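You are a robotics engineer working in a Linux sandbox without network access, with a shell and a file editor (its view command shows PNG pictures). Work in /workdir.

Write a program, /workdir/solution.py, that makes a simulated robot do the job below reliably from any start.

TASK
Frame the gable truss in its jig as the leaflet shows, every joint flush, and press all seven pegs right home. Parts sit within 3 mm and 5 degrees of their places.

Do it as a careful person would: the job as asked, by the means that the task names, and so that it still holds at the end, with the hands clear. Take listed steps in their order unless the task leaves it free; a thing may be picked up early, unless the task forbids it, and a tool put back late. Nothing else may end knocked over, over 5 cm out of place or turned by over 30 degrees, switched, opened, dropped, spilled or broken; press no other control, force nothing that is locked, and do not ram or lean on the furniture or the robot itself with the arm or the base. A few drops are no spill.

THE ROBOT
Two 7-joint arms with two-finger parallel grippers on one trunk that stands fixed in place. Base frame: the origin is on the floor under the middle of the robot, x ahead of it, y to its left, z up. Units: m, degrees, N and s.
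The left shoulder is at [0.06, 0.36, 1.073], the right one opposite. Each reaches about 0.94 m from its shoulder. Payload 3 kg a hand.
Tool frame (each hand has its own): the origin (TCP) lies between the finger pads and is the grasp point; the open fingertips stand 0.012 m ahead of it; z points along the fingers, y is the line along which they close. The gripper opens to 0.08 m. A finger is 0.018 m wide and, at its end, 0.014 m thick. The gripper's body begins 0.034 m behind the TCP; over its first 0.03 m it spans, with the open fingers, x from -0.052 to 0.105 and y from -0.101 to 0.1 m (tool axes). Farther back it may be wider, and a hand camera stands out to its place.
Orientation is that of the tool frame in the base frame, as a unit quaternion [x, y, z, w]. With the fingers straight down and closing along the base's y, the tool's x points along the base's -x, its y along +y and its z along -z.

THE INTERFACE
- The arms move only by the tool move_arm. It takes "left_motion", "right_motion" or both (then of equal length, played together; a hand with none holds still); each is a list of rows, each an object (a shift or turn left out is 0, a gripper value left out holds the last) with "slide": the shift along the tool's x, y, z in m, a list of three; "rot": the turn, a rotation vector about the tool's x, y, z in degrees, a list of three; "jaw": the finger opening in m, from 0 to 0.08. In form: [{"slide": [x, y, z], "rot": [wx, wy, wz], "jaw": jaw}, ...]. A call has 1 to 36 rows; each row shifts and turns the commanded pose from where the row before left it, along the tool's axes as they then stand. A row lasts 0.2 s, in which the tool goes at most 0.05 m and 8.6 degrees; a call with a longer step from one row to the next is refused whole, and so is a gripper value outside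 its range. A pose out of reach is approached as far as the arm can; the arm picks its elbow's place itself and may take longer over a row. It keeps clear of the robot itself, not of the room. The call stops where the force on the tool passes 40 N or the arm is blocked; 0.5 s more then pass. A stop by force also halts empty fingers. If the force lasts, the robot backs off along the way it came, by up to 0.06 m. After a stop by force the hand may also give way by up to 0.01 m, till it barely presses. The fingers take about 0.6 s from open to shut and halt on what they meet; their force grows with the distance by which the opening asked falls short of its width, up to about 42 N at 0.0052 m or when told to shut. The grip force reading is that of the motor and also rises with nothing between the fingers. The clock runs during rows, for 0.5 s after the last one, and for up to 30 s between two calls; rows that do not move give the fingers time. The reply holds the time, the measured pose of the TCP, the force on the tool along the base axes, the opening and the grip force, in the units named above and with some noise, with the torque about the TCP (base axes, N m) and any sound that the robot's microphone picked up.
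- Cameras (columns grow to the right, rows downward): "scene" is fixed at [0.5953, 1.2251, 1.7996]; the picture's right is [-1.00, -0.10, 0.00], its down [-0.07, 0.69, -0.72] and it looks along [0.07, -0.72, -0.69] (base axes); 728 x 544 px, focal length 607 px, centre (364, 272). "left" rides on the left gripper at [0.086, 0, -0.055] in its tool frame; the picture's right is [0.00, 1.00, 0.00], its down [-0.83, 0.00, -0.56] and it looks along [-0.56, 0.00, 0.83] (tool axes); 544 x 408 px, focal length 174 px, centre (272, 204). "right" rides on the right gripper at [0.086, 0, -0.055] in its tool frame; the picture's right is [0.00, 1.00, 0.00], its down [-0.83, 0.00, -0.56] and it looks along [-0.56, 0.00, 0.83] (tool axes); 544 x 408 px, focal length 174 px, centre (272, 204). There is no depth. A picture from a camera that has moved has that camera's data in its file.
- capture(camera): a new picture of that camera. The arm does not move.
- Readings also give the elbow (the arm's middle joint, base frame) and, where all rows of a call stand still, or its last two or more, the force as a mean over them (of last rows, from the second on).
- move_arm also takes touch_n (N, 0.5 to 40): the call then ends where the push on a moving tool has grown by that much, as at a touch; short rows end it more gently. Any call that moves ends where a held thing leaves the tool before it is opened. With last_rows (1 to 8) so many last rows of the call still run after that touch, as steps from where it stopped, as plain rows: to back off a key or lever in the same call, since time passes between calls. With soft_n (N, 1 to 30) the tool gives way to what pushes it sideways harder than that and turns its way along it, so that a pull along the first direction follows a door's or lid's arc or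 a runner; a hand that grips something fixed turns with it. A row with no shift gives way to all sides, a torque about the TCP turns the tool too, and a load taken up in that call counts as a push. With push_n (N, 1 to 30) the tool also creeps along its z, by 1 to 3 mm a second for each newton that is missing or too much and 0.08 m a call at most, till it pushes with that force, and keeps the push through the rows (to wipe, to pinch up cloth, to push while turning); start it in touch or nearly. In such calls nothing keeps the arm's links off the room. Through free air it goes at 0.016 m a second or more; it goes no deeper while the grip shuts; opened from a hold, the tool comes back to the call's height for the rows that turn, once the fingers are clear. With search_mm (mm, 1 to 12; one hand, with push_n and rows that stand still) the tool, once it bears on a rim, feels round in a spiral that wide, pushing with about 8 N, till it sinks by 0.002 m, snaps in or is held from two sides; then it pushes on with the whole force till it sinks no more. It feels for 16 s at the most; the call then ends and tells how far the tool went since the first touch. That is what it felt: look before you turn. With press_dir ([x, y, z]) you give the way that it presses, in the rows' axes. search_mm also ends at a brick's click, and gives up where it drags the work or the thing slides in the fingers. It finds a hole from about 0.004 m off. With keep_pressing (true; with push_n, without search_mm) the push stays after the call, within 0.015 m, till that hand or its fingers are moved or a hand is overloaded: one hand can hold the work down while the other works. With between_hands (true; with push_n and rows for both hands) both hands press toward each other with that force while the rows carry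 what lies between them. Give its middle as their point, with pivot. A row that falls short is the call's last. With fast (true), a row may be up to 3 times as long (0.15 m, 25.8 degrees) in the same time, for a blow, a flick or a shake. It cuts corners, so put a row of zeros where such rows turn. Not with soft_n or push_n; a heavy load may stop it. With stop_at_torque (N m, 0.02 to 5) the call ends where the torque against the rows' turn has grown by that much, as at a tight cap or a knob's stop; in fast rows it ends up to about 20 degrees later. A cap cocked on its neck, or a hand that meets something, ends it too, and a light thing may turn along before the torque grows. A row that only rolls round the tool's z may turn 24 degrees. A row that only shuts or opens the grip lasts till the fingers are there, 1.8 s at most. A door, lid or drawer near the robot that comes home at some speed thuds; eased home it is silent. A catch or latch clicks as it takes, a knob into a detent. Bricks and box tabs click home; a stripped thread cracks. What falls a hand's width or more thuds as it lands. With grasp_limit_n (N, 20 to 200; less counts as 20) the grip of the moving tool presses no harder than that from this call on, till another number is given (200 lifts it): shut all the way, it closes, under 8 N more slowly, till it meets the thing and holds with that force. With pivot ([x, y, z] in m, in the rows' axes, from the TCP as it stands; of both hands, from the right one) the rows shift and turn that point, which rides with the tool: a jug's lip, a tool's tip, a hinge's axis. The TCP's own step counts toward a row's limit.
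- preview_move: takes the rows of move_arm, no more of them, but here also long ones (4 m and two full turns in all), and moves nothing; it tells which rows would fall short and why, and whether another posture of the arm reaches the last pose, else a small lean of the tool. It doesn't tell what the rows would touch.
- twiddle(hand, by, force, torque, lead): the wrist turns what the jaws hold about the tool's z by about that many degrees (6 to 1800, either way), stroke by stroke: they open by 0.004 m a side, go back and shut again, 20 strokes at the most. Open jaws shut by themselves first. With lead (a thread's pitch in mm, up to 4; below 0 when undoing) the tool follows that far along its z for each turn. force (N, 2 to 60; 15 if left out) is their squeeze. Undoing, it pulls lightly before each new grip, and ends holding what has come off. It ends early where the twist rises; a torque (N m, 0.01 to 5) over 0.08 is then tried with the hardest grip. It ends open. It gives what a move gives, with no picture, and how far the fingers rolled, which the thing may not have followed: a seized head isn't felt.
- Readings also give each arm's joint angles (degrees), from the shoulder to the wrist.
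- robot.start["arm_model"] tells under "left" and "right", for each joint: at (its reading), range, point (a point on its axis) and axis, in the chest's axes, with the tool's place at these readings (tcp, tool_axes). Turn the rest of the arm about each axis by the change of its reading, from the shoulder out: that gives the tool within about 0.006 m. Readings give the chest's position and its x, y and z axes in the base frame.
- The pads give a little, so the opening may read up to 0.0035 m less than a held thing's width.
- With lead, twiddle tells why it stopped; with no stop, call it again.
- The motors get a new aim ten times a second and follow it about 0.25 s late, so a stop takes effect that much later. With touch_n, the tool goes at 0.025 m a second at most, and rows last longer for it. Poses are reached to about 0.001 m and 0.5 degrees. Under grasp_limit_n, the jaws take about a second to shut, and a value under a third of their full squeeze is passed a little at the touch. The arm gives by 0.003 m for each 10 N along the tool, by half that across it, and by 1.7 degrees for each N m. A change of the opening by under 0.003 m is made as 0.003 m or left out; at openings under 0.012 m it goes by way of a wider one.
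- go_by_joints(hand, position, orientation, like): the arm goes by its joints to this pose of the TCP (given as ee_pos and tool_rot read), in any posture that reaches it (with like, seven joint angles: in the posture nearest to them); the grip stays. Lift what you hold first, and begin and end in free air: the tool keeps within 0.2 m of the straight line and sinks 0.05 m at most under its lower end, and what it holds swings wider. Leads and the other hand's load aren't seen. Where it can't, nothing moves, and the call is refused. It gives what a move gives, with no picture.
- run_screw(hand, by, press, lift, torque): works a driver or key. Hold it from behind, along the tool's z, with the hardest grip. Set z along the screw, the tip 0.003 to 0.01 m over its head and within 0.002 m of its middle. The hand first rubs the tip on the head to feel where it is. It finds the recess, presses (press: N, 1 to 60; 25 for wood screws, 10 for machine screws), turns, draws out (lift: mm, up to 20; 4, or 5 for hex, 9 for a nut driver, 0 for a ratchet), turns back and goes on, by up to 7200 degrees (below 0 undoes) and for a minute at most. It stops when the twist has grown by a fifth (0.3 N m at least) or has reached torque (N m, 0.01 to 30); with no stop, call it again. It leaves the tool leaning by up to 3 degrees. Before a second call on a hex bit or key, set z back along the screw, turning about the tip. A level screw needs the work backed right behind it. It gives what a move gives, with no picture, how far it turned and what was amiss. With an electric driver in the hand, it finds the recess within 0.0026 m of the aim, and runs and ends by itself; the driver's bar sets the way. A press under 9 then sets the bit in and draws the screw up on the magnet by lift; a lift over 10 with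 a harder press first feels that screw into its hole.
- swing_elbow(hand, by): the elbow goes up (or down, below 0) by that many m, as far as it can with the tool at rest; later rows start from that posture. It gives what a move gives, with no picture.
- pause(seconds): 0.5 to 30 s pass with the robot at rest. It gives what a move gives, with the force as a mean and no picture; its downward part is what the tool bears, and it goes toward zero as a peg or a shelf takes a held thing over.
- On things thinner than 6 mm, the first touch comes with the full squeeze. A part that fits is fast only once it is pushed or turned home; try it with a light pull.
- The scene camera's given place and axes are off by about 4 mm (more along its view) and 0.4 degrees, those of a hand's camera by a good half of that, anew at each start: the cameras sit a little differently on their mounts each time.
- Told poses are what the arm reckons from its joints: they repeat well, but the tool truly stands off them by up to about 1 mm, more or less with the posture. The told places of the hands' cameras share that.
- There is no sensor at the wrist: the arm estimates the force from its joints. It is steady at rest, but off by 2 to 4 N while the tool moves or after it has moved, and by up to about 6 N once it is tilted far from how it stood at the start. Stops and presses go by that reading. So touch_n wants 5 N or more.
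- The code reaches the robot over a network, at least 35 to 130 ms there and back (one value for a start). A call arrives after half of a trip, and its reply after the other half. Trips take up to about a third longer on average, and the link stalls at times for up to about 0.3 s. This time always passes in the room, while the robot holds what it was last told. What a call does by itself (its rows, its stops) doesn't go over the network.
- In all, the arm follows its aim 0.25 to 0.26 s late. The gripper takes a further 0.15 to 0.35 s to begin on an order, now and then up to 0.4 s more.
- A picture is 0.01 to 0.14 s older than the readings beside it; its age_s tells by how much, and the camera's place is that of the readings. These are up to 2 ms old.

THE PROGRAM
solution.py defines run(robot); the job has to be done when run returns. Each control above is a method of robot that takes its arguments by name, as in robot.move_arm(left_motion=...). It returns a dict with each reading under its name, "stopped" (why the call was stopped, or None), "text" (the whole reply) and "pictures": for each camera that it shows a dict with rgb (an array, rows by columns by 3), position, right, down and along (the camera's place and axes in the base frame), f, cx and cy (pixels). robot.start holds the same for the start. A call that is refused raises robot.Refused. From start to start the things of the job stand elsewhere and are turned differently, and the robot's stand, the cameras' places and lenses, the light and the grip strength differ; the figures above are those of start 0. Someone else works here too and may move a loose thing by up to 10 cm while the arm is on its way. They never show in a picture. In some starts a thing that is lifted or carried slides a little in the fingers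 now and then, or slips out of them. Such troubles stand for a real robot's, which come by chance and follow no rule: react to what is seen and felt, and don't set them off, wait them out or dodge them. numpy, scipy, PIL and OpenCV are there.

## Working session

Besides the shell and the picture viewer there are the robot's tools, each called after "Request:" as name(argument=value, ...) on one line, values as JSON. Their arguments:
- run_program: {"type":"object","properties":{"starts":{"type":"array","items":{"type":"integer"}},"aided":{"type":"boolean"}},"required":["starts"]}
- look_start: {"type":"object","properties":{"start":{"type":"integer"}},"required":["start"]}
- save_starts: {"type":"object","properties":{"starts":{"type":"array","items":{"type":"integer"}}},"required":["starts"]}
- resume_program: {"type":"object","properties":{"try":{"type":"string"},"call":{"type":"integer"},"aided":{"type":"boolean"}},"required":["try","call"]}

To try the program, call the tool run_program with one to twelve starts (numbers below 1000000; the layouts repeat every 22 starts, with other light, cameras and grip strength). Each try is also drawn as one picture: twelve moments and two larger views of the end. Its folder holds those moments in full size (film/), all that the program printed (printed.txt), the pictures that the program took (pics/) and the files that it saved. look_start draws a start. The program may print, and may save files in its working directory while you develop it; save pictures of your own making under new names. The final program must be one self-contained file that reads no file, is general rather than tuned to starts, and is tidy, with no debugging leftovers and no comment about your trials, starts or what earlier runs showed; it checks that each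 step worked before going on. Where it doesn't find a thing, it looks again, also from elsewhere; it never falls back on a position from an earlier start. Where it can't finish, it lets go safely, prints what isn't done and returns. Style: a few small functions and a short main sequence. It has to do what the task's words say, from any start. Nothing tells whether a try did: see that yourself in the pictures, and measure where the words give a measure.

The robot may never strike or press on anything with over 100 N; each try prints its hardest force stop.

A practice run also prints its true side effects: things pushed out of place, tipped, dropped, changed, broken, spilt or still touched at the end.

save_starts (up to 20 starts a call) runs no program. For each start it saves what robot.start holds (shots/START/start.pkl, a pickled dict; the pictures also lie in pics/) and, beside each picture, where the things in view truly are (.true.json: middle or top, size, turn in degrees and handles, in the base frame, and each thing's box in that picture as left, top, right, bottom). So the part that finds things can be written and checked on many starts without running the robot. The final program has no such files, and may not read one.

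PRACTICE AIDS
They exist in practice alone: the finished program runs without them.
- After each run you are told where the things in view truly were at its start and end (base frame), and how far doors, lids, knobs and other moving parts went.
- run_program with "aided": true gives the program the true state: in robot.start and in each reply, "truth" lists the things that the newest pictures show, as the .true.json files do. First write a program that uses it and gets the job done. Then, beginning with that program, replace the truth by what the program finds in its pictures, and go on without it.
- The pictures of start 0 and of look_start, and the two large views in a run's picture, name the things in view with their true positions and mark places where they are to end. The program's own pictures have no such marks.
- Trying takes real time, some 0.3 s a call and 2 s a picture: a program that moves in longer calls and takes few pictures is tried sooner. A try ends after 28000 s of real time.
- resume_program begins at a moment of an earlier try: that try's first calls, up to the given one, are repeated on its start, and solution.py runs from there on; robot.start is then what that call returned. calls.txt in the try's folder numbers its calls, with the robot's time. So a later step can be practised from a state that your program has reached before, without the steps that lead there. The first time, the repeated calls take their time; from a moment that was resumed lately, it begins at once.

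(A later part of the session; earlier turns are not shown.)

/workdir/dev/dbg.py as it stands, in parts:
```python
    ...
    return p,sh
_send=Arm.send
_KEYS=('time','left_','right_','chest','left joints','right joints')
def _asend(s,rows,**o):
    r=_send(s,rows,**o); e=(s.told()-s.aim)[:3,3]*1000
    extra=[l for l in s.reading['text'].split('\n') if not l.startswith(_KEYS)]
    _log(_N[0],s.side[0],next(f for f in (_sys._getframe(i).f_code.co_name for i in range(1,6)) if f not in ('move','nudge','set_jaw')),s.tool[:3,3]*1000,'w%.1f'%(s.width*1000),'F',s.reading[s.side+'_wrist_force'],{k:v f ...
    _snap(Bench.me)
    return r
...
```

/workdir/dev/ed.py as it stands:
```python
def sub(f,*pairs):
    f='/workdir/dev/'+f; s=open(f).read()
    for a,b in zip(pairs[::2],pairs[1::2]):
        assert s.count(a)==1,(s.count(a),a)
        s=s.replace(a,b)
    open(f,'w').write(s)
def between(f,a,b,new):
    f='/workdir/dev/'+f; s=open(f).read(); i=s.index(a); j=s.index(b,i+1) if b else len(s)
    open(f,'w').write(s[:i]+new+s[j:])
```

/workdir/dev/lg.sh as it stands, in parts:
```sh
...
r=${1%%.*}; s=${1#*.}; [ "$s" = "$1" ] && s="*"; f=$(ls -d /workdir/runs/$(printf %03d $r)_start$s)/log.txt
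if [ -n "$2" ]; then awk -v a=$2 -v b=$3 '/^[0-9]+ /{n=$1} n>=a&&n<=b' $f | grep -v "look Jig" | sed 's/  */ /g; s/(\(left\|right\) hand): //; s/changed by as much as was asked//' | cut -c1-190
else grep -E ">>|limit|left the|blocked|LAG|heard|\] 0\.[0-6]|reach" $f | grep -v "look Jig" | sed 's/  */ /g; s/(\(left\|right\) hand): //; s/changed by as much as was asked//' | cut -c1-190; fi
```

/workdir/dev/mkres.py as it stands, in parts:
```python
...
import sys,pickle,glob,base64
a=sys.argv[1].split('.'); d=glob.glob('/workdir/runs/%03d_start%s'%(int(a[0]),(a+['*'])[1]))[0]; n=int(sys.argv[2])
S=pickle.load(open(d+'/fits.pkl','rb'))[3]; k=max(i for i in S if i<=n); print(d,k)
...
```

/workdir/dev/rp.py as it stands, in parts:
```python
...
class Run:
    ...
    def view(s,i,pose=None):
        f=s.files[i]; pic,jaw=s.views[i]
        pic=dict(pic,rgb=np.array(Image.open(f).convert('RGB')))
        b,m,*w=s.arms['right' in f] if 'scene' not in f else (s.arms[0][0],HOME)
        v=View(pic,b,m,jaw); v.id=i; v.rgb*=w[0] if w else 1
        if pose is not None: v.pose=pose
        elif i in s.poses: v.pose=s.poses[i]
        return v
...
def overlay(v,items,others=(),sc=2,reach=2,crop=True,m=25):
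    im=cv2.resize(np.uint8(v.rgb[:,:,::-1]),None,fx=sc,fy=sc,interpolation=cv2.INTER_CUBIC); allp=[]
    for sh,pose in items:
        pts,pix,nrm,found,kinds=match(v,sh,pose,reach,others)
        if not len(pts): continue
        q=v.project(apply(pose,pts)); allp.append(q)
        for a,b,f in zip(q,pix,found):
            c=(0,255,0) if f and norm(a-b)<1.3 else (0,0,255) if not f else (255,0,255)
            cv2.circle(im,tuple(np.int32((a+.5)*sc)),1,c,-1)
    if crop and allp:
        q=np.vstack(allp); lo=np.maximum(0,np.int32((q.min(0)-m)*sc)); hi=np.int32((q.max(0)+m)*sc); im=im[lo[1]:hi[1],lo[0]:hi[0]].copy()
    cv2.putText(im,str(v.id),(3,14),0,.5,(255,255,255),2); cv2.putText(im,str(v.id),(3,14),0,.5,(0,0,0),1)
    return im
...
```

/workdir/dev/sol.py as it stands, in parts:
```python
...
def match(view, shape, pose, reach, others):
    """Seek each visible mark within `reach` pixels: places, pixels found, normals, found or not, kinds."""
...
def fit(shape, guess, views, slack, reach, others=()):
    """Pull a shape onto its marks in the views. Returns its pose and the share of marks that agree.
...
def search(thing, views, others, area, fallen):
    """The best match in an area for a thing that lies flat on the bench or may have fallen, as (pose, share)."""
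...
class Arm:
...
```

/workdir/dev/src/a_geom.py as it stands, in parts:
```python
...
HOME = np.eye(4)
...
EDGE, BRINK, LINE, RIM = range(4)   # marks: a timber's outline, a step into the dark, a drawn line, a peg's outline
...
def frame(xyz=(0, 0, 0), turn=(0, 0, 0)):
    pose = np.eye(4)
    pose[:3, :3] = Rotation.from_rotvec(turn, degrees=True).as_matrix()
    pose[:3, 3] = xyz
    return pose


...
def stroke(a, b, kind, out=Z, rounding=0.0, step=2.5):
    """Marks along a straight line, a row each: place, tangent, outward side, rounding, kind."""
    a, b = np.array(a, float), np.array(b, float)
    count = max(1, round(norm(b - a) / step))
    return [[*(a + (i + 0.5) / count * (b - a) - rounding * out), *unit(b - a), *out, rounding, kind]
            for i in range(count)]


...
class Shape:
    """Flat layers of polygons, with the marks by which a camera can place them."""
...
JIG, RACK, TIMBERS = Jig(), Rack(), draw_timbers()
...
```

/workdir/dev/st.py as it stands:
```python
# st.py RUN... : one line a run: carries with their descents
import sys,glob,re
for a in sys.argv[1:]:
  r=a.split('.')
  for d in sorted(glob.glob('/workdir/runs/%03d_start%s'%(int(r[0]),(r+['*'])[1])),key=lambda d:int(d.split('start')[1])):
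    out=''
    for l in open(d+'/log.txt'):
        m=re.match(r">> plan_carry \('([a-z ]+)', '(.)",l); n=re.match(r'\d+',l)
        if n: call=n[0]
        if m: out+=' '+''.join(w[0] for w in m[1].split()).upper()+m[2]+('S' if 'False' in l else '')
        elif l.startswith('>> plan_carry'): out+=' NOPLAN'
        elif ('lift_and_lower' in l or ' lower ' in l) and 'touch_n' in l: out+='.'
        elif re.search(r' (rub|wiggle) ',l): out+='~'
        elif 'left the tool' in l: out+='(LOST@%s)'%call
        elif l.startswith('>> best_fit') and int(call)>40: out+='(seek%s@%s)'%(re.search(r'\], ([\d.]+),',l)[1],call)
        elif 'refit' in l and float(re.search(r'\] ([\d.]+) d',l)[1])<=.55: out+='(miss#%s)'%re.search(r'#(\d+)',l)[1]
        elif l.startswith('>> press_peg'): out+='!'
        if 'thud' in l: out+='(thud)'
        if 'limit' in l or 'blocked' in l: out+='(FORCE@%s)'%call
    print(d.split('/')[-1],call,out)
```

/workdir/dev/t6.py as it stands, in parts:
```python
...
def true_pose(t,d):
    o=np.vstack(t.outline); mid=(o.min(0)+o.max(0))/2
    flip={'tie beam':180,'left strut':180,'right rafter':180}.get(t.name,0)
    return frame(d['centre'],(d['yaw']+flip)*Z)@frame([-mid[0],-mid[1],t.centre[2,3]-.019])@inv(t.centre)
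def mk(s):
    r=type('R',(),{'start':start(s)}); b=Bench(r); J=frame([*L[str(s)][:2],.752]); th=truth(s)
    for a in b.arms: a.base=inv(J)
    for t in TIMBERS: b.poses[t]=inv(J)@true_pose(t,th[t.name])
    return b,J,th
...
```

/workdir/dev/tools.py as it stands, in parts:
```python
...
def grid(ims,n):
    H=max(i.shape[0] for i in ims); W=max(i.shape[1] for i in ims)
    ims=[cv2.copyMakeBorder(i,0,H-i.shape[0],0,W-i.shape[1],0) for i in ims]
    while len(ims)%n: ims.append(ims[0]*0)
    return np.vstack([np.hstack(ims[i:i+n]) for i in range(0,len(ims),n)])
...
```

Request:
run_program(starts=[0,18,1,5,6,8,9,10,11,12])

```text
start 0: the program ran to its end; ended at 895 s after 442 calls; force stops 1, the hardest at 41 N; side effects: none; picture: runs/017_start0/film.png
truly, at the start (base frame, m): tie beam middle [0.536, 0.153, 0.759], turned -87.0 degrees; king post middle [0.744, 0.661, 0.759], turned -178.0 degrees; left strut middle [0.518, 0.59, 0.759], turned -91.0 degrees; right strut middle [0.585, -0.326, 0.759], turned -78.0 degrees; left rafter middle [0.831, 0.575, 0.759], turned 2.0 degrees; right rafter middle [0.852, -0.276, 0.759], turned -177.0 degrees; oak peg middle [0.709, -0.359, 0.775], turned -127.0 degrees; oak peg middle [0.743, -0.385, 0.775], turned -127.0 degrees; oak peg middle [0.777, -0.411, 0.775], turned -127.0 degrees; oak peg middle [0.812, -0.437, 0.775], turned -127.0 degrees; oak peg middle [0.683, -0.393, 0.775], turned -127.0 degrees; oak peg middle [0.718, -0.419, 0.775], turned -127.0 degrees; oak peg middle [0.752, -0.444, 0.775], turned -127.0 degrees
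truly, at the end (base frame, m): tie beam middle [0.694, 0.149, 0.771], turned -90.0 degrees; king post middle [0.781, 0.149, 0.771], turned 0.0 degrees; left strut middle [0.779, 0.208, 0.771], turned -127.0 degrees; right strut middle [0.778, 0.091, 0.771], turned -53.0 degrees; left rafter middle [0.766, 0.313, 0.771], turned -53.0 degrees; right rafter middle [0.766, -0.015, 0.771], turned -127.0 degrees; oak peg middle [0.812, 0.253, 0.78], turned -87.0 degrees; oak peg middle [0.694, 0.149, 0.78], turned -31.0 degrees; oak peg middle [0.811, 0.046, 0.78], turned -157.0 degrees; oak peg middle [0.693, -0.111, 0.78], turned -99.0 degrees; oak peg middle [0.694, 0.409, 0.78], turned -79.0 degrees; oak peg middle [0.878, 0.164, 0.78], turned -85.0 degrees; oak peg middle [0.877, 0.134, 0.78], turned -40.0 degrees; peg block middle [0.748, -0.415, 0.754], turned -127.0 degrees
real s 1050

start 18: the program ran to its end; ended at 834 s after 415 calls; force stops 1, the hardest at 40 N; side effects: none; picture: runs/017_start18/film.png
truly, at the start (base frame, m): tie beam middle [0.489, 0.437, 0.759], turned -88.0 degrees; king post middle [0.792, 0.874, 0.759], turned -2.0 degrees; left strut middle [0.541, 0.932, 0.759], turned -107.0 degrees; right strut middle [0.499, -0.215, 0.759], turned 82.0 degrees; left rafter middle [0.816, 0.769, 0.759], turned -10.0 degrees; right rafter middle [0.725, -0.078, 0.759], turned -5.0 degrees; oak peg middle [0.592, -0.182, 0.775], turned -85.0 degrees; oak peg middle [0.635, -0.179, 0.775], turned -85.0 degrees; oak peg middle [0.678, -0.175, 0.775], turned -85.0 degrees; oak peg middle [0.72, -0.171, 0.775], turned -85.0 degrees; oak peg middle [0.596, -0.224, 0.775], turned -85.0 degrees; oak peg middle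 [0.638, -0.22, 0.775], turned -85.0 degrees; oak peg middle [0.681, -0.217, 0.775], turned -85.0 degrees; peg block middle [0.658, -0.198, 0.754], turned -85.0 degrees
truly, at the end (base frame, m): tie beam middle [0.644, 0.35, 0.771], turned -90.0 degrees; king post middle [0.732, 0.35, 0.771], turned 0.0 degrees; left strut middle [0.729, 0.409, 0.771], turned -127.0 degrees; right strut middle [0.729, 0.292, 0.771], turned -53.0 degrees; left rafter middle [0.716, 0.514, 0.771], turned -53.0 degrees; right rafter middle [0.717, 0.187, 0.771], turned -127.0 degrees; oak peg middle [0.762, 0.453, 0.78], turned -34.0 degrees; oak peg middle [0.644, 0.35, 0.78], turned -46.0 degrees; oak peg middle [0.763, 0.248, 0.78], turned -26.0 degrees; oak peg middle [0.643, 0.61, 0.78], turned -7.0 degrees; oak peg middle [0.828, 0.365, 0.78], turned -40.0 degrees; oak peg middle [0.829, 0.336, 0.78], turned -83.0 degrees
real s 1013

start 1: the program ran to its end; ended at 732 s after 367 calls; force stops 1, the hardest at 40 N; side effects: none; picture: runs/017_start1/film.png
truly, at the start (base frame, m): tie beam middle [0.492, 0.195, 0.759], turned -90.0 degrees; king post middle [0.745, 0.776, 0.759], turned 22.0 degrees; left strut middle [0.503, 0.678, 0.759], turned -94.0 degrees; right strut middle [0.486, -0.251, 0.759], turned -91.0 degrees; left rafter middle [0.758, 0.631, 0.759], turned -6.0 degrees; right rafter middle [0.726, -0.417, 0.759], turned 12.0 degrees; oak peg middle [0.549, -0.223, 0.775], turned -91.0 degrees; oak peg middle [0.592, -0.224, 0.775], turned -91.0 degrees; oak peg middle [0.635, -0.225, 0.775], turned -91.0 degrees; oak peg middle [0.678, -0.226, 0.775], turned -91.0 degrees; oak peg middle [0.549, -0.265, 0.775],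 turned -91.0 degrees; oak peg middle [0.592, -0.266, 0.775], turned -91.0 degrees; oak peg middle [0.635, -0.267, 0.775], turned -91.0 degrees; peg block middle [0.613, -0.245, 0.754], turned -91.0 degrees
truly, at the end (base frame, m): tie beam middle [0.644, 0.199, 0.771], turned -90.0 degrees; king post middle [0.731, 0.199, 0.771], turned 0.0 degrees; left strut middle [0.729, 0.258, 0.771], turned -127.0 degrees; right strut middle [0.728, 0.141, 0.771], turned -53.0 degrees; left rafter middle [0.717, 0.363, 0.771], turned -53.0 degrees; right rafter middle [0.716, 0.036, 0.771], turned -127.0 degrees; oak peg middle [0.762, 0.302, 0.78], turned -46.0 degrees; oak peg middle [0.761, 0.096, 0.78], turned -58.0 degrees; oak peg middle [0.645, 0.459, 0.78], turned -10.0 degrees; oak peg middle [0.828, 0.214, 0.78], turned -59.0 degrees; oak peg middle [0.827, 0.184, 0.78], turned -26.0 degrees; peg block middle [0.613, -0.245, 0.754], turned -91.0 degrees
real s 877

start 5: the program ran to its end; ended at 1027 s after 561 calls; force stops 0; side effects: none; picture: runs/017_start5/film.png
truly, at the start (base frame, m): tie beam middle [0.487, 0.259, 0.759], turned -93.0 degrees; king post middle [0.739, 0.756, 0.759], turned 1.0 degrees; left strut middle [0.473, 0.729, 0.759], turned -96.0 degrees; right strut middle [0.555, -0.229, 0.759], turned -109.0 degrees; left rafter middle [0.767, 0.666, 0.759], turned 3.0 degrees; right rafter middle [0.853, -0.171, 0.759], turned 2.0 degrees; oak peg middle [0.667, -0.253, 0.775], turned -87.0 degrees; oak peg middle [0.71, -0.251, 0.775], turned -87.0 degrees; oak peg middle [0.753, -0.249, 0.775], turned -87.0 degrees; oak peg middle [0.796, -0.246, 0.775], turned -87.0 degrees; oak peg middle [0.67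, -0.295, 0.775], turned -87.0 degrees; oak peg middle [0.713, -0.293, 0.775], turned -87.0 degrees; oak peg middle [0.756, -0.291, 0.775], turned -87.0 degrees; peg block middle [0.733, -0.271, 0.754], turned -87.0 degrees
truly, at the end (base frame, m): tie beam middle [0.644, 0.25, 0.771], turned -90.0 degrees; king post middle [0.73, 0.25, 0.771], turned 0.0 degrees; left strut middle [0.729, 0.309, 0.771], turned -127.0 degrees; right strut middle [0.728, 0.192, 0.771], turned -53.0 degrees; left rafter middle [0.716, 0.413, 0.771], turned -53.0 degrees; right rafter middle [0.716, 0.087, 0.771], turned -127.0 degrees; oak peg middle [0.643, 0.25, 0.78], turned -127.0 degrees; oak peg middle [0.753, -0.249, 0.775], turned -87.0 degrees; oak peg middle [0.796, -0.246, 0.775], turned -87.0 degrees; oak peg middle [0.827, 0.265, 0.78], turned -38.0 degrees; oak peg middle [0.644, -0.009, 0.794], turned -66.0 degrees; peg block middle [0.733, -0.271, 0.754], turned -87.0 degrees
Not done: the peg is not in sight
real s 1254

start 6: the program ran to its end; ended at 1324 s after 770 calls; force stops 0; side effects: none; picture: runs/017_start6/film.png
truly, at the start (base frame, m): tie beam middle [0.528, 0.11, 0.759], turned -88.0 degrees; king post middle [0.787, 0.73, 0.759], turned 141.0 degrees; right strut middle [0.608, -0.429, 0.759], turned 95.0 degrees; left rafter middle [0.807, 0.564, 0.759], turned -1.0 degrees; right rafter middle [0.796, -0.288, 0.759], turned -8.0 degrees; oak peg middle [0.693, -0.398, 0.775], turned -85.0 degrees; oak peg middle [0.736, -0.394, 0.775], turned -85.0 degrees; oak peg middle [0.778, -0.39, 0.775], turned -85.0 degrees; oak peg middle [0.821, -0.387, 0.775], turned -85.0 degrees; oak peg middle [0.696, -0.44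, 0.775], turned -85.0 degrees; oak peg middle [0.739, -0.436, 0.775], turned -85.0 degrees; oak peg middle [0.782, -0.432, 0.775], turned -85.0 degrees; peg block middle [0.759, -0.413, 0.754], turned -85.0 degrees
truly, at the end (base frame, m): tie beam middle [0.694, 0.151, 0.771], turned 90.0 degrees; king post middle [0.781, 0.151, 0.771], turned 0.0 degrees; left strut middle [0.779, 0.209, 0.771], turned -126.0 degrees; right strut middle [0.779, 0.091, 0.771], turned -53.0 degrees; left rafter middle [0.766, 0.314, 0.79], turned -53.0 degrees; right rafter middle [0.796, -0.288, 0.759], turned -8.0 degrees; oak peg middle [0.693, -0.398, 0.775], turned -85.0 degrees; oak peg middle [0.736, -0.394, 0.775], turned -85.0 degrees; oak peg middle [0.778, -0.39, 0.775], turned -85.0 degrees; oak peg middle [0.821, -0.387, 0.775], turned -85.0 degrees; oak peg middle [0.696, -0.44, 0.775], turned -85.0 degrees; oak peg middle [0.739, -0.436, 0.775], turned -85.0 degrees; oak peg middle [0.782, -0.432, 0.775], turned -85.0 degrees; peg block middle [0.759, -0.413, 0.754], turned -85.0 degrees
Not done: the left rafter would not go into its place
real s 1936

start 8: the program ran to its end; ended at 883 s after 469 calls; force stops 0; side effects: none; picture: runs/017_start8/film.png
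truly, at the start (base frame, m): tie beam middle [0.487, 0.165, 0.759], turned -91.0 degrees; king post middle [0.701, 0.725, 0.759], turned -33.0 degrees; left strut middle [0.512, 0.685, 0.759], turned 98.0 degrees; right strut middle [0.499, -0.3, 0.759], turned -101.0 degrees; left rafter middle [0.758, 0.572, 0.759], turned 0.0 degrees; right rafter middle [0.77, -0.258, 0.759], turned 1.0 degrees; oak peg middle [0.592, -0.338, 0.775], turned -92.0 degrees; oak peg middle [0.635, -0.339, 0.775], turned -92.0 degrees; oak peg middle [0.678, -0.341, 0.775], turned -92.0 degrees; oak peg middle [0.721, -0.342, 0.775], turned -92.0 degrees; oak peg middle [0.591, -0.38, 0.775], turned -92.0 degrees; oak peg middle [0.634, -0.381, 0.775], turned -92.0 degrees; oak peg middle [0.677, -0.383, 0.775], turned -92.0 degrees; peg block middle [0.656, -0.361, 0.754], turned -92.0 degrees
truly, at the end (base frame, m): tie beam middle [0.644, 0.15, 0.771], turned 90.0 degrees; king post middle [0.731, 0.15, 0.771], turned 0.0 degrees; left strut middle [0.728, 0.208, 0.771], turned -127.0 degrees; right strut middle [0.73, 0.091, 0.771], turned -54.0 degrees; left rafter middle [0.751, 0.562, 0.767], turned -19.0 degrees; right rafter middle [0.77, -0.258, 0.759], turned 1.0 degrees; oak peg middle [0.592, -0.338, 0.775], turned -92.0 degrees; oak peg middle [0.635, -0.339, 0.775], turned -92.0 degrees; oak peg middle [0.678, -0.341, 0.775], turned -92.0 degrees; oak peg middle [0.721, -0.342, 0.775], turned -92.0 degrees; oak peg middle [0.591, -0.38, 0.775], turned -92.0 degrees; oak peg middle [0.634, -0.381, 0.775], turned -92.0 degrees; oak peg middle [0.677, -0.383, 0.775], turned -92.0 degrees; peg block middle [0.656, -0.361, 0.754], turned -92.0 degrees
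Not done: the left rafter is not in sight
real s 1070

start 9: the program ran to its end; ended at 1061 s after 522 calls; force stops 0; side effects: none; picture: runs/017_start9/film.png
truly, at the start (base frame, m): tie beam middle [0.484, 0.291, 0.759], turned -92.0 degrees; king post middle [0.787, 0.865, 0.759], turned 28.0 degrees; left strut middle [0.484, 0.733, 0.759], turned -87.0 degrees; right strut middle [0.513, -0.18, 0.759], turned -94.0 degrees; left rafter middle [0.79, 0.712, 0.759], turned -2.0 degrees; right rafter middle [0.828, -0.153, 0.759], turned 0.0 degrees; oak peg middle [0.701, -0.233, 0.775], turned -100.0 degrees; oak peg middle [0.744, -0.24, 0.775], turned -100.0 degrees; oak peg middle [0.786, -0.248, 0.775], turned -100.0 degrees; oak peg middle [0.828, -0.255, 0.775], turned -100.0 degrees; oak peg middle [0.694, -0.274, 0.775], turned -100.0 degrees; oak peg middle [0.736, -0.282, 0.775], turned -100.0 degrees; oak peg middle [0.779, -0.289, 0.775], turned -100.0 degrees; peg block middle [0.761, -0.265, 0.754], turned -100.0 degrees
truly, at the end (base frame, m): tie beam middle [0.645, 0.3, 0.771], turned -90.0 degrees; king post middle [0.732, 0.3, 0.771], turned 0.0 degrees; left strut middle [0.73, 0.359, 0.771], turned -127.0 degrees; right strut middle [0.73, 0.242, 0.771], turned -53.0 degrees; left rafter middle [0.717, 0.464, 0.771], turned -53.0 degrees; right rafter middle [0.718, 0.137, 0.771], turned -127.0 degrees; oak peg middle [0.763, 0.402, 0.78], turned -58.0 degrees; oak peg middle [0.645, 0.3, 0.78], turned -44.0 degrees; oak peg middle [0.763, 0.198, 0.78], turned -94.0 degrees; oak peg middle [0.645, 0.041, 0.78], turned -81.0 degrees; oak peg middle [0.645, 0.56, 0.78], turned -33.0 degrees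; oak peg middle [0.829, 0.315, 0.78], turned -42.0 degrees; oak peg middle [0.829, 0.286, 0.78], turned -54.0 degrees
real s 1358

start 10: the program ran to its end; ended at 704 s after 414 calls; force stops 6, the hardest at 64 N; side effects: none; picture: runs/017_start10/film.png
truly, at the start (base frame, m): tie beam middle [0.472, 0.215, 0.759], turned -91.0 degrees; king post middle [0.733, 0.792, 0.759], turned 35.0 degrees; left strut middle [0.537, 0.743, 0.759], turned 98.0 degrees; right strut middle [0.549, -0.341, 0.759], turned -4.0 degrees; left rafter middle [0.723, 0.624, 0.759], turned -1.0 degrees; right rafter middle [0.763, -0.226, 0.759], turned -4.0 degrees; oak peg middle [0.681, -0.305, 0.775], turned -96.0 degrees; oak peg middle [0.724, -0.309, 0.775], turned -96.0 degrees; oak peg middle [0.767, -0.314, 0.775], turned -96.0 degrees; oak peg middle [0.81, -0.318, 0.775], turned -96.0 degrees; oak peg middle [0.677, -0.347, 0.775], turned -96.0 degrees; oak peg middle [0.72, -0.351, 0.775], turned -96.0 degrees; oak peg middle [0.763, -0.355, 0.775], turned -96.0 degrees; peg block middle [0.743, -0.332, 0.754], turned -96.0 degrees
truly, at the end (base frame, m): tie beam middle [0.644, 0.199, 0.771], turned -90.0 degrees; king post middle [0.73, 0.199, 0.771], turned 0.0 degrees; left strut middle [0.81, 0.391, 0.771], turned -120.0 degrees; right strut middle [0.821, -0.004, 0.771], turned 150.0 degrees; left rafter middle [0.504, -0.1, 0.759], turned -90.0 degrees; right rafter middle [0.504, 0.4, 0.759], turned -90.0 degrees; oak peg middle [0.681, -0.305, 0.775], turned -96.0 degrees; oak peg middle [0.724, -0.309, 0.775], turned -96.0 degrees; oak peg middle [0.767, -0.314, 0.775], turned -96.0 degrees; oak peg middle [0.81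, -0.318, 0.775], turned -96.0 degrees; oak peg middle [0.677, -0.347, 0.775], turned -96.0 degrees; oak peg middle [0.72, -0.351, 0.775], turned -96.0 degrees; oak peg middle [0.763, -0.355, 0.775], turned -96.0 degrees; peg block middle [0.743, -0.332, 0.754], turned -96.0 degrees
Not done: the right strut is not in sight
real s 860

start 11: the program ran to its end; ended at 725 s after 378 calls; force stops 0; side effects: none; picture: runs/017_start11/film.png
truly, at the start (base frame, m): tie beam middle [0.497, 0.216, 0.759], turned -91.0 degrees; king post middle [0.68, 0.756, 0.759], turned 177.0 degrees; left strut middle [0.468, 0.694, 0.759], turned -91.0 degrees; right strut middle [0.507, -0.307, 0.759], turned 115.0 degrees; left rafter middle [0.786, 0.678, 0.759], turned -2.0 degrees; right rafter middle [0.743, -0.173, 0.759], turned 0.0 degrees; oak peg middle [0.613, -0.235, 0.775], turned -95.0 degrees; oak peg middle [0.655, -0.238, 0.775], turned -95.0 degrees; oak peg middle [0.698, -0.241, 0.775], turned -95.0 degrees; oak peg middle [0.741, -0.245, 0.775], turned -95.0 degrees; oak peg middle [0.609, -0.276, 0.775], turned -95.0 degrees; oak peg middle [0.652, -0.28, 0.775], turned -95.0 degrees; oak peg middle [0.695, -0.283, 0.775], turned -95.0 degrees; peg block middle [0.675, -0.261, 0.754], turned -95.0 degrees
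truly, at the end (base frame, m): tie beam middle [0.644, 0.25, 0.771], turned -90.0 degrees; king post middle [0.731, 0.249, 0.771], turned 0.0 degrees; left strut middle [0.811, 0.444, 0.771], turned -120.0 degrees; right strut middle [0.81, 0.057, 0.771], turned -60.0 degrees; left rafter middle [0.503, -0.051, 0.759], turned -90.0 degrees; right rafter middle [0.504, 0.449, 0.759], turned -90.0 degrees; oak peg middle [0.613, -0.235, 0.775], turned -95.0 degrees; oak peg middle [0.655, -0.238, 0.775], turned -95.0 degrees; oak peg middle [0.698, -0.241, 0.775], turned -95.0 degrees; oak peg middle [0.741, -0.245, 0.775], turned -95.0 degrees; oak peg middle [0.609, -0.276, 0.775], turned -95.0 degrees; oak peg middle [0.652, -0.28, 0.775], turned -95.0 degrees; oak peg middle [0.695, -0.283, 0.775], turned -95.0 degrees; peg block middle [0.675, -0.261, 0.754], turned -95.0 degrees
Not done: the tie beam would not go into its place
real s 871

start 12: the program ran to its end; ended at 1647 s after 889 calls; force stops 0; side effects: none; picture: runs/017_start12/film.png
truly, at the start (base frame, m): tie beam middle [0.492, 0.312, 0.759], turned -93.0 degrees; king post middle [0.725, 0.897, 0.759], turned -10.0 degrees; left strut middle [0.482, 0.824, 0.759], turned -82.0 degrees; right strut middle [0.538, -0.197, 0.759], turned 60.0 degrees; left rafter middle [0.794, 0.784, 0.759], turned -4.0 degrees; right rafter middle [0.746, -0.072, 0.759], turned -1.0 degrees; oak peg middle [0.678, -0.182, 0.775], turned -76.0 degrees; oak peg middle [0.719, -0.171, 0.775], turned -76.0 degrees; oak peg middle [0.761, -0.161, 0.775], turned -76.0 degrees; oak peg middle [0.803, -0.15, 0.775], turned -76.0 degrees; oak peg middle [0.688, -0.222, 0.775],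 turned -76.0 degrees; oak peg middle [0.73, -0.212, 0.775], turned -76.0 degrees; oak peg middle [0.771, -0.201, 0.775], turned -76.0 degrees; peg block middle [0.745, -0.186, 0.754], turned -76.0 degrees; truss leaflet middle [1.019, 0.41, 0.873], turned -89.0 degrees
truly, at the end (base frame, m): tie beam middle [0.644, 0.349, 0.771], turned -90.0 degrees; king post middle [0.731, 0.348, 0.771], turned 0.0 degrees; left strut middle [0.729, 0.408, 0.771], turned -127.0 degrees; right strut middle [0.728, 0.29, 0.771], turned -53.0 degrees; left rafter middle [0.717, 0.512, 0.771], turned -53.0 degrees; right rafter middle [0.716, 0.185, 0.771], turned -127.0 degrees; oak peg middle [0.645, 0.609, 0.78], turned 58.0 degrees; oak peg middle [0.828, 0.363, 0.78], turned -8.0 degrees; oak peg middle [0.761, 0.246, 0.78], turned -32.0 degrees; oak peg middle [0.643, 0.089, 0.78], turned -67.0 degrees; oak peg middle [0.762, 0.451, 0.78], turned -90.0 degrees; oak peg middle [0.828, 0.333, 0.78], turned -34.0 degrees
real s 2233
```

```bash
cd /workdir/dev; python3 st.py 17 | cut -c1-900
```

```text
017_start0 442  TBl KPl LSl RSr RSl LRl RRr Pr Pl Pl! Pr Pl Pl(FORCE@264)! Pr Pl Pl! Pr Pl! Pr Pl Pl! Pr Pl! Pr Pr!
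017_start1 367  TBl KPl LSl RSl(miss#47)(seek0.98@107)(seek0.57@107) RSl LRl RRr Pl Pl! Pl Pl! Pl Pl! Pl Pl(FORCE@281)! Pl Pl! Pl Pl! Pr Pr!
017_start5 561  TBl KPl(LOST@67)(seek0.98@76) KPl LSl(LOST@104)(seek0.98@113)(seek0.56@113) LSl RSl LRl LRl RRr(LOST@247)(seek0.96@258)(seek0.81@258) RRr RRl Pr Pl Pl! Pl Pl! Pr Pl Pl! Pr Pl! Pr(miss#233)(seek0.49@472)(seek0.47@482)(seek0.5@491)(seek0.5@500)(seek0.34@510)(seek0.24@518)(seek0.59@526)(seek0.35@534)(seek0.53@542)(seek0.53@551)(seek0.41@559)
017_start6 770  TBl KPl KPl LSl RSr(miss#57)(seek0.85@124)(seek0.57@124) RSr RSl LRl LRl LSl LRl LRl LRl LRl LRl LRl LSl LRl LRl LRl LRl LRl LRl
017_start8 469  TBl KPl(miss#27)(seek0.99@69) KPlS KPl LSl RSl LSl RSl KPl TBr KPl LSl LSl KPl LSl RSl LRl(LOST@369)(seek0.16@379)(seek0.18@390)(seek0.19@399)(seek0.29@408)(seek0.21@418)(seek0.1@426)(seek0.17@434)(seek0.25@442)(seek0.2@450)(seek0.2@459)(seek0.0@467)
017_start9 522  TBl KPlS KPl LSl RSl LRl(LOST@145)(seek0.99@154)(seek0.82@154) LRl RRr RRl Pr Pl Pl! Pr Pl Pl! Pr Pl Pl! Pr Pl Pl! Pr Pl Pl! Pr Pl Pl! Pr Pr!
017_start10 414  TBl KPl LSl RSr RSl LRl RRr LRl LSl RRl RSl NOPLAN RSl(seek0.99@306)(seek0.62@306) NOPLAN RSl(miss#180)(seek0.21@319)(FORCE@327)(FORCE@329)(seek0.29@329)(FORCE@332)(FORCE@334)(FORCE@337)(FORCE@340)(seek0.58@340)(seek0.0@349)(seek0.0@359)(seek0.0@369)(seek0.0@377)(seek0.0@385)(seek0.0@393)(seek0.62@402)(seek0.24@411)
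017_start11 378  TBl KPl LSl RSl LRl RRr LRl LSl RRl RSl NOPLAN LRl NOPLAN RSl NOPLAN RSl NOPLAN RSl NOPLAN RSl NOPLAN RSl NOPLAN RSl
017_start12 889  TBl KPlS KPl LSl RSl LRlS LRl RRl LRl LSl LRl RRl RSl RRl LRl LSl RRl RSl LRl RRl RRl RSl RRl RRl RSl RRl Pl Pl! Pl Pl! Pl Pl! Pr Pl Pl! Pr Pl Pl! Pr Pl Pl! Pr Pl!
017_start18 415  TBl NOPLAN LRl KPlS KPl LSl RSl RSl LRl RRl Pl Pl! Pl Pl! Pl Pl! Pl Pl! Pl Pl! Pl Pl(FORCE@382)! Pr Pr!
```

```bash
cd /workdir/dev; python3 - <<'E'
from ed import *
sub('dbg.py',"next(f for f in (_sys._getframe(i).f_code.co_name for i in range(1,6)) if f not in ('move','nudge','set_jaw'))","_who()","_send=Arm.send","""def _who():
    f=_sys._getframe(2)
    while f.f_code.co_name in ('move','nudge','set_jaw'): f=f.f_back
    return f.f_code.co_name
_send=Arm.send""")
E
for s in 11 10 12 6 8; do echo == $s; grep -E "refit .* \[[0-9]+, " ../runs/017_start$s/log.txt | head -$([ $s = 12 -o $s = 8 ] && echo 12 || echo 6) | sed 's/  */ /g; s/refit//; s/d \[.*at/at/'; done; grep -h frame_truss ../runs/017*/log.txt
```

```text
== 11
 fit#78  tie beam [145, 147, 149] 0.89 at [ 0.3 -1.2 -0.1] [ 0.14 -0.76 0.15]
 fit#79  king post [145, 147, 149] 0.98 at [ 0.5 -1.1 -0.8] [ 0.37 -0.14 -0.23]
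 fit#80  left strut [145, 147, 149] 1.00 at [ 0. -0.9 -0.6] [-0.36 0.75 -0.17]
 fit#81  right strut [145, 147, 149] 0.90 at [ 0.8 -1. -0.6] [0.1 0.3 0.02]
 fit#82  left rafter [145, 147, 149] 1.00 at [ 0.7 -1. -0.9] [0.1 0.06 0.08]
 fit#99  tie beam [178, 180, 182] 0.85 at [-0.1 -3.9 0.1] [ 0.55 -1.01 0.18]
== 10
 fit#109  tie beam [185, 187, 189] 0.90 at [-0.5 -0.1 -0.9] [-0.05 0.73 -0.01]
 fit#110  king post [185, 187, 189] 0.99 at [-0. -1.1 -0.3] [ 0.43 -0.04 -0.04]
 fit#111  left strut [185, 187, 189] 1.00 at [-0.3 -0.8 0.2] [0.36 0.71 0.23]
 fit#112  right strut [185, 187, 189] 0.95 at [-0.1 -0.5 0. ] [0.02 0.38 0.05]
 fit#113  left rafter [185, 187, 189] 1.00 at [-0.6 -0.8 -0.5] [ 0.31 -0.43 0.07]
 fit#127  tie beam [214, 216, 218] 0.94 at [-0.1 -2.9 0.2] [ 0.28 -0.93 0.15]
== 12
 fit#110  tie beam [180, 182, 184] 0.97 at [ 0.2 -1. -0.5] [ 0.06 -0.04 0.15]
 fit#111  king post [180, 182, 184] 0.99 at [ 0.2 -0.6 -1. ] [-0.2 -0.03 -0.05]
 fit#112  left strut [180, 182, 184] 0.98 at [-0. -0.8 -1.1] [-1.76 -0.82 -0.23]
 fit#113  right strut [180, 182, 184] 0.91 at [ 0.7 -1.7 -0.5] [-0.17 0.63 0.19]
 fit#114  left rafter [180, 182, 184] 1.00 at [ 0.2 -0.6 -0.7] [0.03 0.1 0.16]
 fit#128  tie beam [204, 206, 208] 0.95 at [-0.1 -1.2 -0.7] [0.15 0.12 0.19]
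 fit#129  king post [204, 206, 208] 0.98 at [-0.3 -0.4 -0.7] [ 0.56 -0.02 -0.06]
 fit#130  left strut [204, 206, 208] 0.97 at [-0.5 -1.1 -1.1] [-2.86 -0.21 -0.23]
 fit#131  right strut [204, 206, 208] 0.95 at [-0.3 -0.2 -1. ] [ 2.04 -0.17 0.62]
 fit#132  left rafter [204, 206, 208] 1.00 at [-0.2 -0.7 -0.5] [ 0.08 -0. 0.16]
 fit#133  right rafter [204, 206, 208] 0.99 at [ 0.3 -1.2 -1.1] [-0.8 -1.14 0.22]
 fit#167  tie beam [263, 265, 267] 0.97 at [ 0.4 -0.9 -0.6] [ 0.15 -0.32 0.03]
== 6
 fit#110  tie beam [205, 207, 209] 0.77 at [ 0.4 0.4 -0.7] [-0.05 -0.82 0.14]
 fit#111  king post [205, 207, 209] 0.94 at [-0. -0.6 -0.3] [-0.17 -0.22 -0. ]
 fit#112  left strut [205, 207, 209] 0.95 at [ 0.9 -1.2 -0.3] [-1.62 -0.82 -1.14]
 fit#113  right strut [205, 207, 209] 0.92 at [ 0.4 -0.5 -0.1] [ 0.9 -0.16 0.52]
 fit#114  left rafter [205, 207, 209] 0.92 at [-1. 1.7 18.3] [ 1.42 -1.76 -0.23]
 fit#163  tie beam [284, 286, 288] 0.79 at [-0.1 0.9 -0.9] [-0.11 0.05 -0.05]
== 8
 fit#78  tie beam [147, 149, 151] 0.58 at [ 0.6 2.3 -1.4] [-0.2 0.15 -0.26]
 fit#79  king post [147, 149, 151] 0.99 at [ 0.7 0.2 -0.5] [ 0.68 -0.06 -0.43]
 fit#80  left strut [147, 149, 151] 0.98 at [ 1.3 0.2 -0.2] [-0.8 -0.1 -0.45]
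 fit#81  right strut [147, 149, 151] 0.95 at [-0.4 0.1 -0.3] [ 0.69 -0.3 -0.7 ]
 fit#160  tie beam [282, 284, 286] 0.84 at [-0.6 -0.7 -0.7] [ 0.09 0.24 -0.09]
 fit#161  king post [282, 284, 286] 0.99 at [-0.3 -2. -0.3] [ 1.02 -0.19 -0.59]
 fit#162  left strut [282, 284, 286] 0.97 at [ 0.7 -1.7 0. ] [-1.23 -0.69 -0.29]
>> frame_truss [1.3 2.1 0.3 0.8 1.6 0.7 0.5 1.5 1.5 0.9 2.5 1.1]
>> frame_truss [0.2 0.9 0.5 1.2 1.  1.5 0.6 1.6 1.  1.  0.9 1.2]
>> frame_truss [1.6 1.5 0.9 0.7 1.9 3.2 1.6 1.8 0.6 1.  1.5 1.1]
>> frame_truss [0.7 0.6 1.1 1.3 1.9 4.  1.4 2.2 1.9 1.4 1.4 1. ]
>> frame_truss [1.3 1.1 0.8 0.8 1.7 0.4 2.1 0.8 2.  1.3 1.4 1. ]
>> frame_truss [2.3 2.4 1.7 0.8 3.  2.6 2.6 3.6 2.3 2.4 2.3 1.2]
```

```bash
cd /workdir/dev; cat > sl.py <<'E'
# sl.py RUN from to: short log
import sys,glob,re
r=sys.argv[1].split('.'); d=glob.glob('/workdir/runs/%03d_start%s'%(int(r[0]),(r+['*'])[1]))[0]; a,b=map(int,sys.argv[2:4]); call=0; full=len(sys.argv)>4
for l in open(d+'/log.txt'):
    n=re.match(r'\d+',l)
    if n: call=int(n[0])
    if not a<=call<=b or 'look Jig' in l: continue
    if n and not full and not re.search('touch_n|STOP|heard',l): continue
    l=re.sub(r'LAG (\[.*?\]) \[.*?\]',r'L\1',l); l=re.sub(r"<genexpr> |\((left|right) hand\): |changed by as much as was asked|{'touch_n': \d+}|'|refit |lift_and_|row \d+",'',l)
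    l=re.sub(r' +',' ',l).replace('[ ','[').replace(' ]',']').replace('[0. 0. 0.] [0. 0. 0.]','H').replace('. ',' ').replace('.]',']').replace('-0 ','0 ').replace(',','')
    l=re.sub(r'(left|right|king|tie) (strut|rafter|post|beam)',lambda m:(m[1][0]+m[2][0]).upper(),l)
    if 'fit#' in l and not full: l=re.sub(r'(d \[.*?\]) \[.*?\]',r'\1',l)
    print(l.strip()[:170])
E
python3 sl.py 17.6 39 232
```

```text
fit#17 TB [41] 1.00 d [0.3 0.3 -0.8] at [-165.7 -40 -12.8] [-0.64 0.04 -178.37]
43 l [-166 -40 4.7] w54.0 F [0.5 0.9 0.8]
fit#19 TB [45] 0.79 d [-0.2 -0.2 -0] at [-166.3 -39.7 -12.2] [-0.37 -0.19 -178.4]
fit#20 TB [45] 0.83 d [0.1 -0.2 -0.3] at [-166.2 -40 -12.5] [-0.38 0.2 -178.39]
fit#22 TB [51] 0.83 d [0 -0.2 -0] at [-0.3 -0.6 50] [0.52 -0.25 -0.16]
fit#23 TB [51] 0.88 d [0.8 -0.2 -0.9] at [-0.3 0.2 49.1] [-0.09 -0.09 -0.17]
53 l [-0.2 0.2 17.1] w38.0 F [0.0 -0.3 -2.4] STOP
fit#25 TB [56] 0.98 d [-0.2 0.1 0.3] at [-0.1 0 0.4] [-0.11 0.1 -0.05]
>> plan_carry (KP left [15 0 -0] lean -24 y+1 [-140 -104 -12] [0 0 -90] True)
fit#27 KP [59] 0.90 d [0.1 -0.4 -1.4] at [-10 585.4 -13] [-0.05 -0.12 140.6]
61 l [74.2 594.4 15] w73.1 F [-1.1 0.8 0.1]
fit#29 KP [63] 0.94 d [0.4 -0.1 0] at [-10.2 585.1 -13.1] [-0.33 0.19 140.58]
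fit#30 KP [63] 0.94 d [0.4 -0.1 -0] at [-10.2 585.1 -13.1] [-0.34 0.23 140.57]
fit#32 KP [70] 0.94 d [-0.1 -0.1 0] at [-236.2 -200.3 37.8] [1.05 -0.79 -90.08]
fit#33 KP [70] 0.94 d [0 -0.1 0] at [-236.2 -200.3 37.9] [1.05 -0.8 -90.08]
72 l [-139.5 -216.2 15.3] w56.9 F [-2.1 0.3 0.3] STOP
fit#35 KP [75] 0.99 d [-0.1 -0.3 0.1] at [-235.8 -201 -12.5] [0.1 -0.2 -90.36]
>> plan_carry (KP left [0 0 0] lean 0 y+1 H True)
fit#37 KP [78] 0.96 d [0.3 0 0.3] at [-235.8 -201.3 -12.3] [-0.21 -0.1 -90.3]
80 l [-139.8 -201.1 15.7] w73.1 F [0.7 0.5 0.7]
fit#39 KP [82] 0.82 d [0.3 0 0] at [-236.1 -201.5 -12.4] [0.19 -0.14 -90.31]
fit#40 KP [82] 0.80 d [-0.3 0.7 1.2] at [-235.4 -200.9 -11.3] [-0.8 -0.33 -89.86]
fit#42 KP [88] 0.94 d [-0.6 -0.3 -0] at [0 0 50.3] [0.37 -0.23 -0.41]
fit#43 KP [88] 0.97 d [-0.3 -0.2 -0.6] at [0.3 0.1 49.8] [0.17 0.16 -0.3]
90 l [97.5 0.7 27.7] w56.9 F [-2.1 2.1 2.8] STOP
fit#45 KP [93] 0.93 d [0.5 0.1 -0.7] at [1.3 0.6 -1.1] [-0.11 -0.56 0.09]
>> plan_carry (LS left [0 0 0] lean 0 y+1 H True)
fit#47 LS [96] 1.00 d [0.6 0.5 -0.7] at [-240.9 406.2 -12.6] [-0.25 -0.01 41.06]
98 l [-150.3 470.9 15.2] w48.1 F [0.3 0.0 0.7]
fit#49 LS [100] 0.94 d [0.2 0 -0] at [-240.5 406.1 -12.3] [-0.55 -0.51 41.1]
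fit#50 LS [100] 0.94 d [0.2 -0.1 -0.2] at [-240.3 406.2 -12.5] [-0.67 -0.46 40.93]
fit#52 LS [106] 0.90 d [-0.3 -0.6 -0] at [0.9 -0.5 49.5] [-0.29 0.46 -0.37]
fit#53 LS [106] 1.00 d [1.4 -0.4 -0.9] at [1.8 0.9 48.5] [0.03 0.21 -0.54]
108 l [89.8 64 27.8] w31.9 F [-1.5 -1.7 5.1] L[1 -0.2 3.8]
fit#55 LS [111] 1.00 d [0.2 0.1 -0.6] at [1.1 0.1 -1.8] [-0.03 0.39 0.11]
>> plan_carry (RS right [0 0 6] lean 0 y-1 [-173 -194 -12] [0 0 -36.87] True)
fit#57 RS [115] 0.00 d [0 0 0] at [-176.4 -505.4 -11.7] [0.09 -0.37 148.18]
>> best_fit (RS [119 121 123 125] 0.85 [-150.4 -496.1 16.4] [-0.3 -0.14 134.84])
>> best_fit (LS [119 121 123 125] 0.57 [-155.1 -502.4 27.2] [-6.46 -6.59 29.5])
>> plan_carry (RS right [0 0 0] lean 0 y-1 [-173 -194 -12] [0 0 -36.87] True)
fit#63 RS [128] 1.00 d [0.1 0.9 -0.8] at [-241.3 -430.9 -12.5] [-0.07 -0.52 134.75]
130 r [-151.5 -495.5 15.6] w48.1 F [-0.2 0.8 0.0]
fit#65 RS [132] 0.52 d [0.1 0.1 -0] at [-241 -430.8 -12.3] [-0.2 0.39 134.51]
fit#66 RS [132] 0.74 d [-0.5 -0.2 -2.5] at [-240.8 -431.4 -14.8] [0.68 -1.89 134.74]
fit#68 RS [139] 0.83 d [0.8 0.1 -0] at [-229.3 -236.3 36.2] [-0.35 -0.1 -37]
fit#69 RS [139] 0.79 d [0.1 -0.3 -2.6] at [-229.7 -235.7 33.7] [-1.97 -1 -36.66]
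141 r [-139.8 -298.7 15.7] w31.9 F [0.2 0.5 0.7] STOP
fit#71 RS [144] 0.99 d [-0.9 0 -1] at [-229.6 -233.6 -13.4] [-0.55 2.32 -36.54]
>> plan_carry (RS left [0 0 0] lean 0 y+1 H True)
fit#73 RS [148] 0.99 d [0.5 -0.5 1.1] at [-230 -234.1 -12.3] [-0.4 1.4 -36.92]
150 l [-140.1 -298.5 16.3] w47.9 F [-0.7 -0.1 0.6]
fit#75 RS [152] 0.94 d [0.1 0 -0] at [-229.8 -233.8 -11.8] [-0.42 0.74 -36.89]
fit#76 RS [152] 0.94 d [0.2 -0.1 -0.5] at [-229.9 -233.9 -12.3] [0.13 0.84 -37.08]
fit#78 RS [158] 0.94 d [-0.7 0.4 -0] at [0 0.9 49.6] [0.43 -0.17 -0.25]
fit#79 RS [158] 1.00 d [0.8 0.2 -0.9] at [0.7 -0.4 48.8] [0.16 -0.45 -0.04]
160 l [91 -65.2 28.2] w31.9 F [0.9 0.5 0.7] STOP
fit#81 RS [163] 0.96 d [1.4 -0.5 -1.2] at [1.4 -0.8 -0.9] [0.4 -0.42 -0.16]
>> plan_carry (LR left [0 0 0] lean 0 y+1 H True)
fit#83 LR [167] 0.90 d [-0.3 -0.1 0] at [40 249.9 -11.6] [0.2 -0.06 51.67]
169 l [113.4 414 16.4] w54.0 F [1.1 0.9 0.1]
fit#85 LR [171] 0.94 d [-1.5 -0.4 -0] at [40.3 249.8 -11.9] [0.35 -0.52 51.54]
fit#86 LR [171] 0.94 d [-1.3 -0.4 -0.5] at [40.6 249.8 -12.4] [0.51 -0.2 51.55]
fit#88 LR [178] 0.94 d [0.2 -0.4 -0] at [-1.4 0.7 49.3] [-0.1 -0.7 0.08]
fit#89 LR [178] 1.00 d [1.2 -0.2 -1.2] at [-0.7 0.1 48] [0.54 -0.2 0.19]
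180 l [72.3 165.1 47.1] w38.0 F [-0.4 1.0 0.6] STOP
fit#91 LR [182] 0.91 d [0.1 0.1 -0] at [-1.5 1.4 50.2] [-0.58 -0.75 0.11]
fit#92 LR [182] 1.00 d [1 0.2 -1.3] at [-0.9 0.7 48.9] [0.22 -0.14 0.2]
184 l [72.3 164.7 47.3] w38.0 F [0.4 -0.3 -1.5] STOP
fit#94 LR [186] 1.00 d [0 0 0] at [-1.5 1.5 48.9] [0.1 -0.37 -0.07]
fit#95 LR [186] 1.00 d [0 0 0.1] at [-1.5 1.5 49] [0.07 -0.39 -0.07]
188 l [72 163.7 46.9] w38.0 F [0.2 -0.3 -0.5] STOP
fit#97 LR [190] 1.00 d [0.1 0 0] at [-0.8 0 50] [0.51 -0.39 -0.05]
fit#98 LR [190] 1.00 d [0 0 0.1] at [-0.9 0.1 50.2] [0.43 -0.46 -0.04]
192 l [71.4 166.2 47.1] w38.0 F [0.1 -0.8 0.4] STOP
fit#100 LR [194] 1.00 d [0.1 0 0] at [-2.9 2.2 49.9] [0.04 -0.63 -0.17]
fit#101 LR [194] 1.00 d [-0.1 0.1 0.3] at [-3 2.3 50.2] [-0.1 -0.75 -0.14]
196 l [73.1 165.7 47.4] w38.0 F [0.2 0.1 -1.0] STOP
fit#103 LR [198] 1.00 d [0 -0.1 0] at [-0.6 2.3 49] [0.49 -0.22 -0.2]
fit#104 LR [198] 1.00 d [-0.1 -0.1 0.1] at [-0.6 2.4 49.1] [0.41 -0.28 -0.2]
200 l [71.4 165.4 46.4] w38.0 F [0.2 0.3 0.5] STOP
fit#106 LR [203] 0.92 d [-2.2 -0.1 1.8] at [-1.3 1.8 18.9] [-0.01 -0.06 -0.12]
fit#110 TB [205 207 209] 0.77 d [0.3 -0.5 -1.1] at [0.4 0.4 -0.7] [-0.05 -0.82 0.14]
fit#111 KP [205 207 209] 0.94 d [-1.3 -1.2 0.8] at [0 -0.6 -0.3] [-0.17 -0.22 -0]
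fit#112 LS [205 207 209] 0.95 d [-1.1 -0.6 1.5] at [0.9 -1.2 -0.3] [-1.62 -0.82 -1.14]
fit#113 RS [205 207 209] 0.92 d [-0.9 -0.6 0.8] at [0.4 -0.5 -0.1] [0.9 -0.16 0.52]
fit#114 LR [205 207 209] 0.92 d [0.3 0.1 -0.6] at [-1 1.7 18.3] [1.42 -1.76 -0.23]
>> plan_carry (LR left [0 0 0] lean 0 y+1 [-296 -88 -12] [0 0 -36.87] True)
fit#116 LR [212] 1.00 d [0.1 0.1 -0.1] at [-0.8 1.7 18.2] [0.95 -1.79 -0.28]
214 l [71.2 166.2 46.5] w54.0 F [0.8 0.7 -1.0]
fit#118 LR [216] 0.94 d [0.4 -0.3 -0] at [-0.5 1.2 18.4] [1.32 -2.19 -0.32]
fit#119 LR [216] 0.94 d [0.7 -0.1 -0.6] at [-0.2 1.1 17.8] [1.79 -1.82 -0.11]
fit#121 LR [222] 0.96 d [-0.7 -0.2 -0] at [-211.6 -163.4 37.4] [-0.23 -0.53 -36.93]
fit#122 LR [222] 1.00 d [0.3 -0.2 -1.3] at [-211.6 -164.4 36.1] [0.64 -0.2 -36.96]
224 l [-139.2 0 16.4] w38.0 F [-0.3 1.1 -1.6] STOP
fit#124 LR [227] 1.00 d [0.8 0.2 -0.6] at [-211.2 -164.1 -12.2] [0.08 -0.3 -37.07]
>> plan_carry (LS left [0 0 0] lean 0 y+1 H True)
fit#126 LS [230] 0.99 d [0.2 0.6 0.1] at [0.6 -0.6 -0.2] [-1.1 -0.41 -0.18]
232 l [91.1 64.3 28.2] w48.1 F [0.2 0.3 0.2]
```

```bash
cd /workdir/dev; cat > /tmp/d.py <<'E'
import sys; sys.path.insert(0,'/workdir/dev')
from rp import *
import t6
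T=TIMBERS[0]
marks=[]
for a,b,o in (((19,201.3),(-19,252),(.8,.6)),((-19,318.7),(19,268),(-.8,-.6))):
    for s in (1,-1): marks+=stroke((a[0],s*a[1],37.5),(b[0],s*b[1],37.5),BRINK,np.array([o[0],s*o[1],0]))
L=Shape([[np.zeros((3,2))]],1,marks); L.centre=T.centre
ims=[]
for s in (0,1,5,6,8,9,10,11,12,18):
    r=Run('17.%d'%s); ids=sorted(r.files); vs=[r.view(i) for i in ids[5:8]+ids[13:16]]
    b0,J,th=t6.mk(s); p=r.arms[0][0]@t6.true_pose(T,th[T.name]); out=[]
    for f in (HOME,frame(turn=180*Z)):
        q,sh=fit(T,p@f,vs,(15,10,1,.3,.3,5),7); out+=[sh,fit(L,q,vs,[.01]*6,3)[1]]
        if s==6: ims+=[overlay(v,[(T,q),(L,q)],(),1.5,crop=False)[:260] for v in (vs[0],vs[3])]
    print(s,np.round(np.array(out)*100))
cv2.imwrite('/tmp/o.png',grid(ims,2))
E
sed -i 's/np.uint8(v.rgb\[:,:,::-1\])/np.uint8(np.clip(v.rgb[:,:,::-1],0,255))/' rp.py; python3 /tmp/d.py
```

```text
0 [92. 72. 88.  8.]
1 [100.  85.  91.   7.]
5 [98. 91. 90. 10.]
6 [86. 65. 83.  8.]
8 [92. 63. 92.  5.]
9 [96. 80. 89. 10.]
10 [93. 74. 91.  9.]
11 [100.  90.  93.  10.]
12 [98. 78. 87. 11.]
18 [99. 72. 96. 14.]
```

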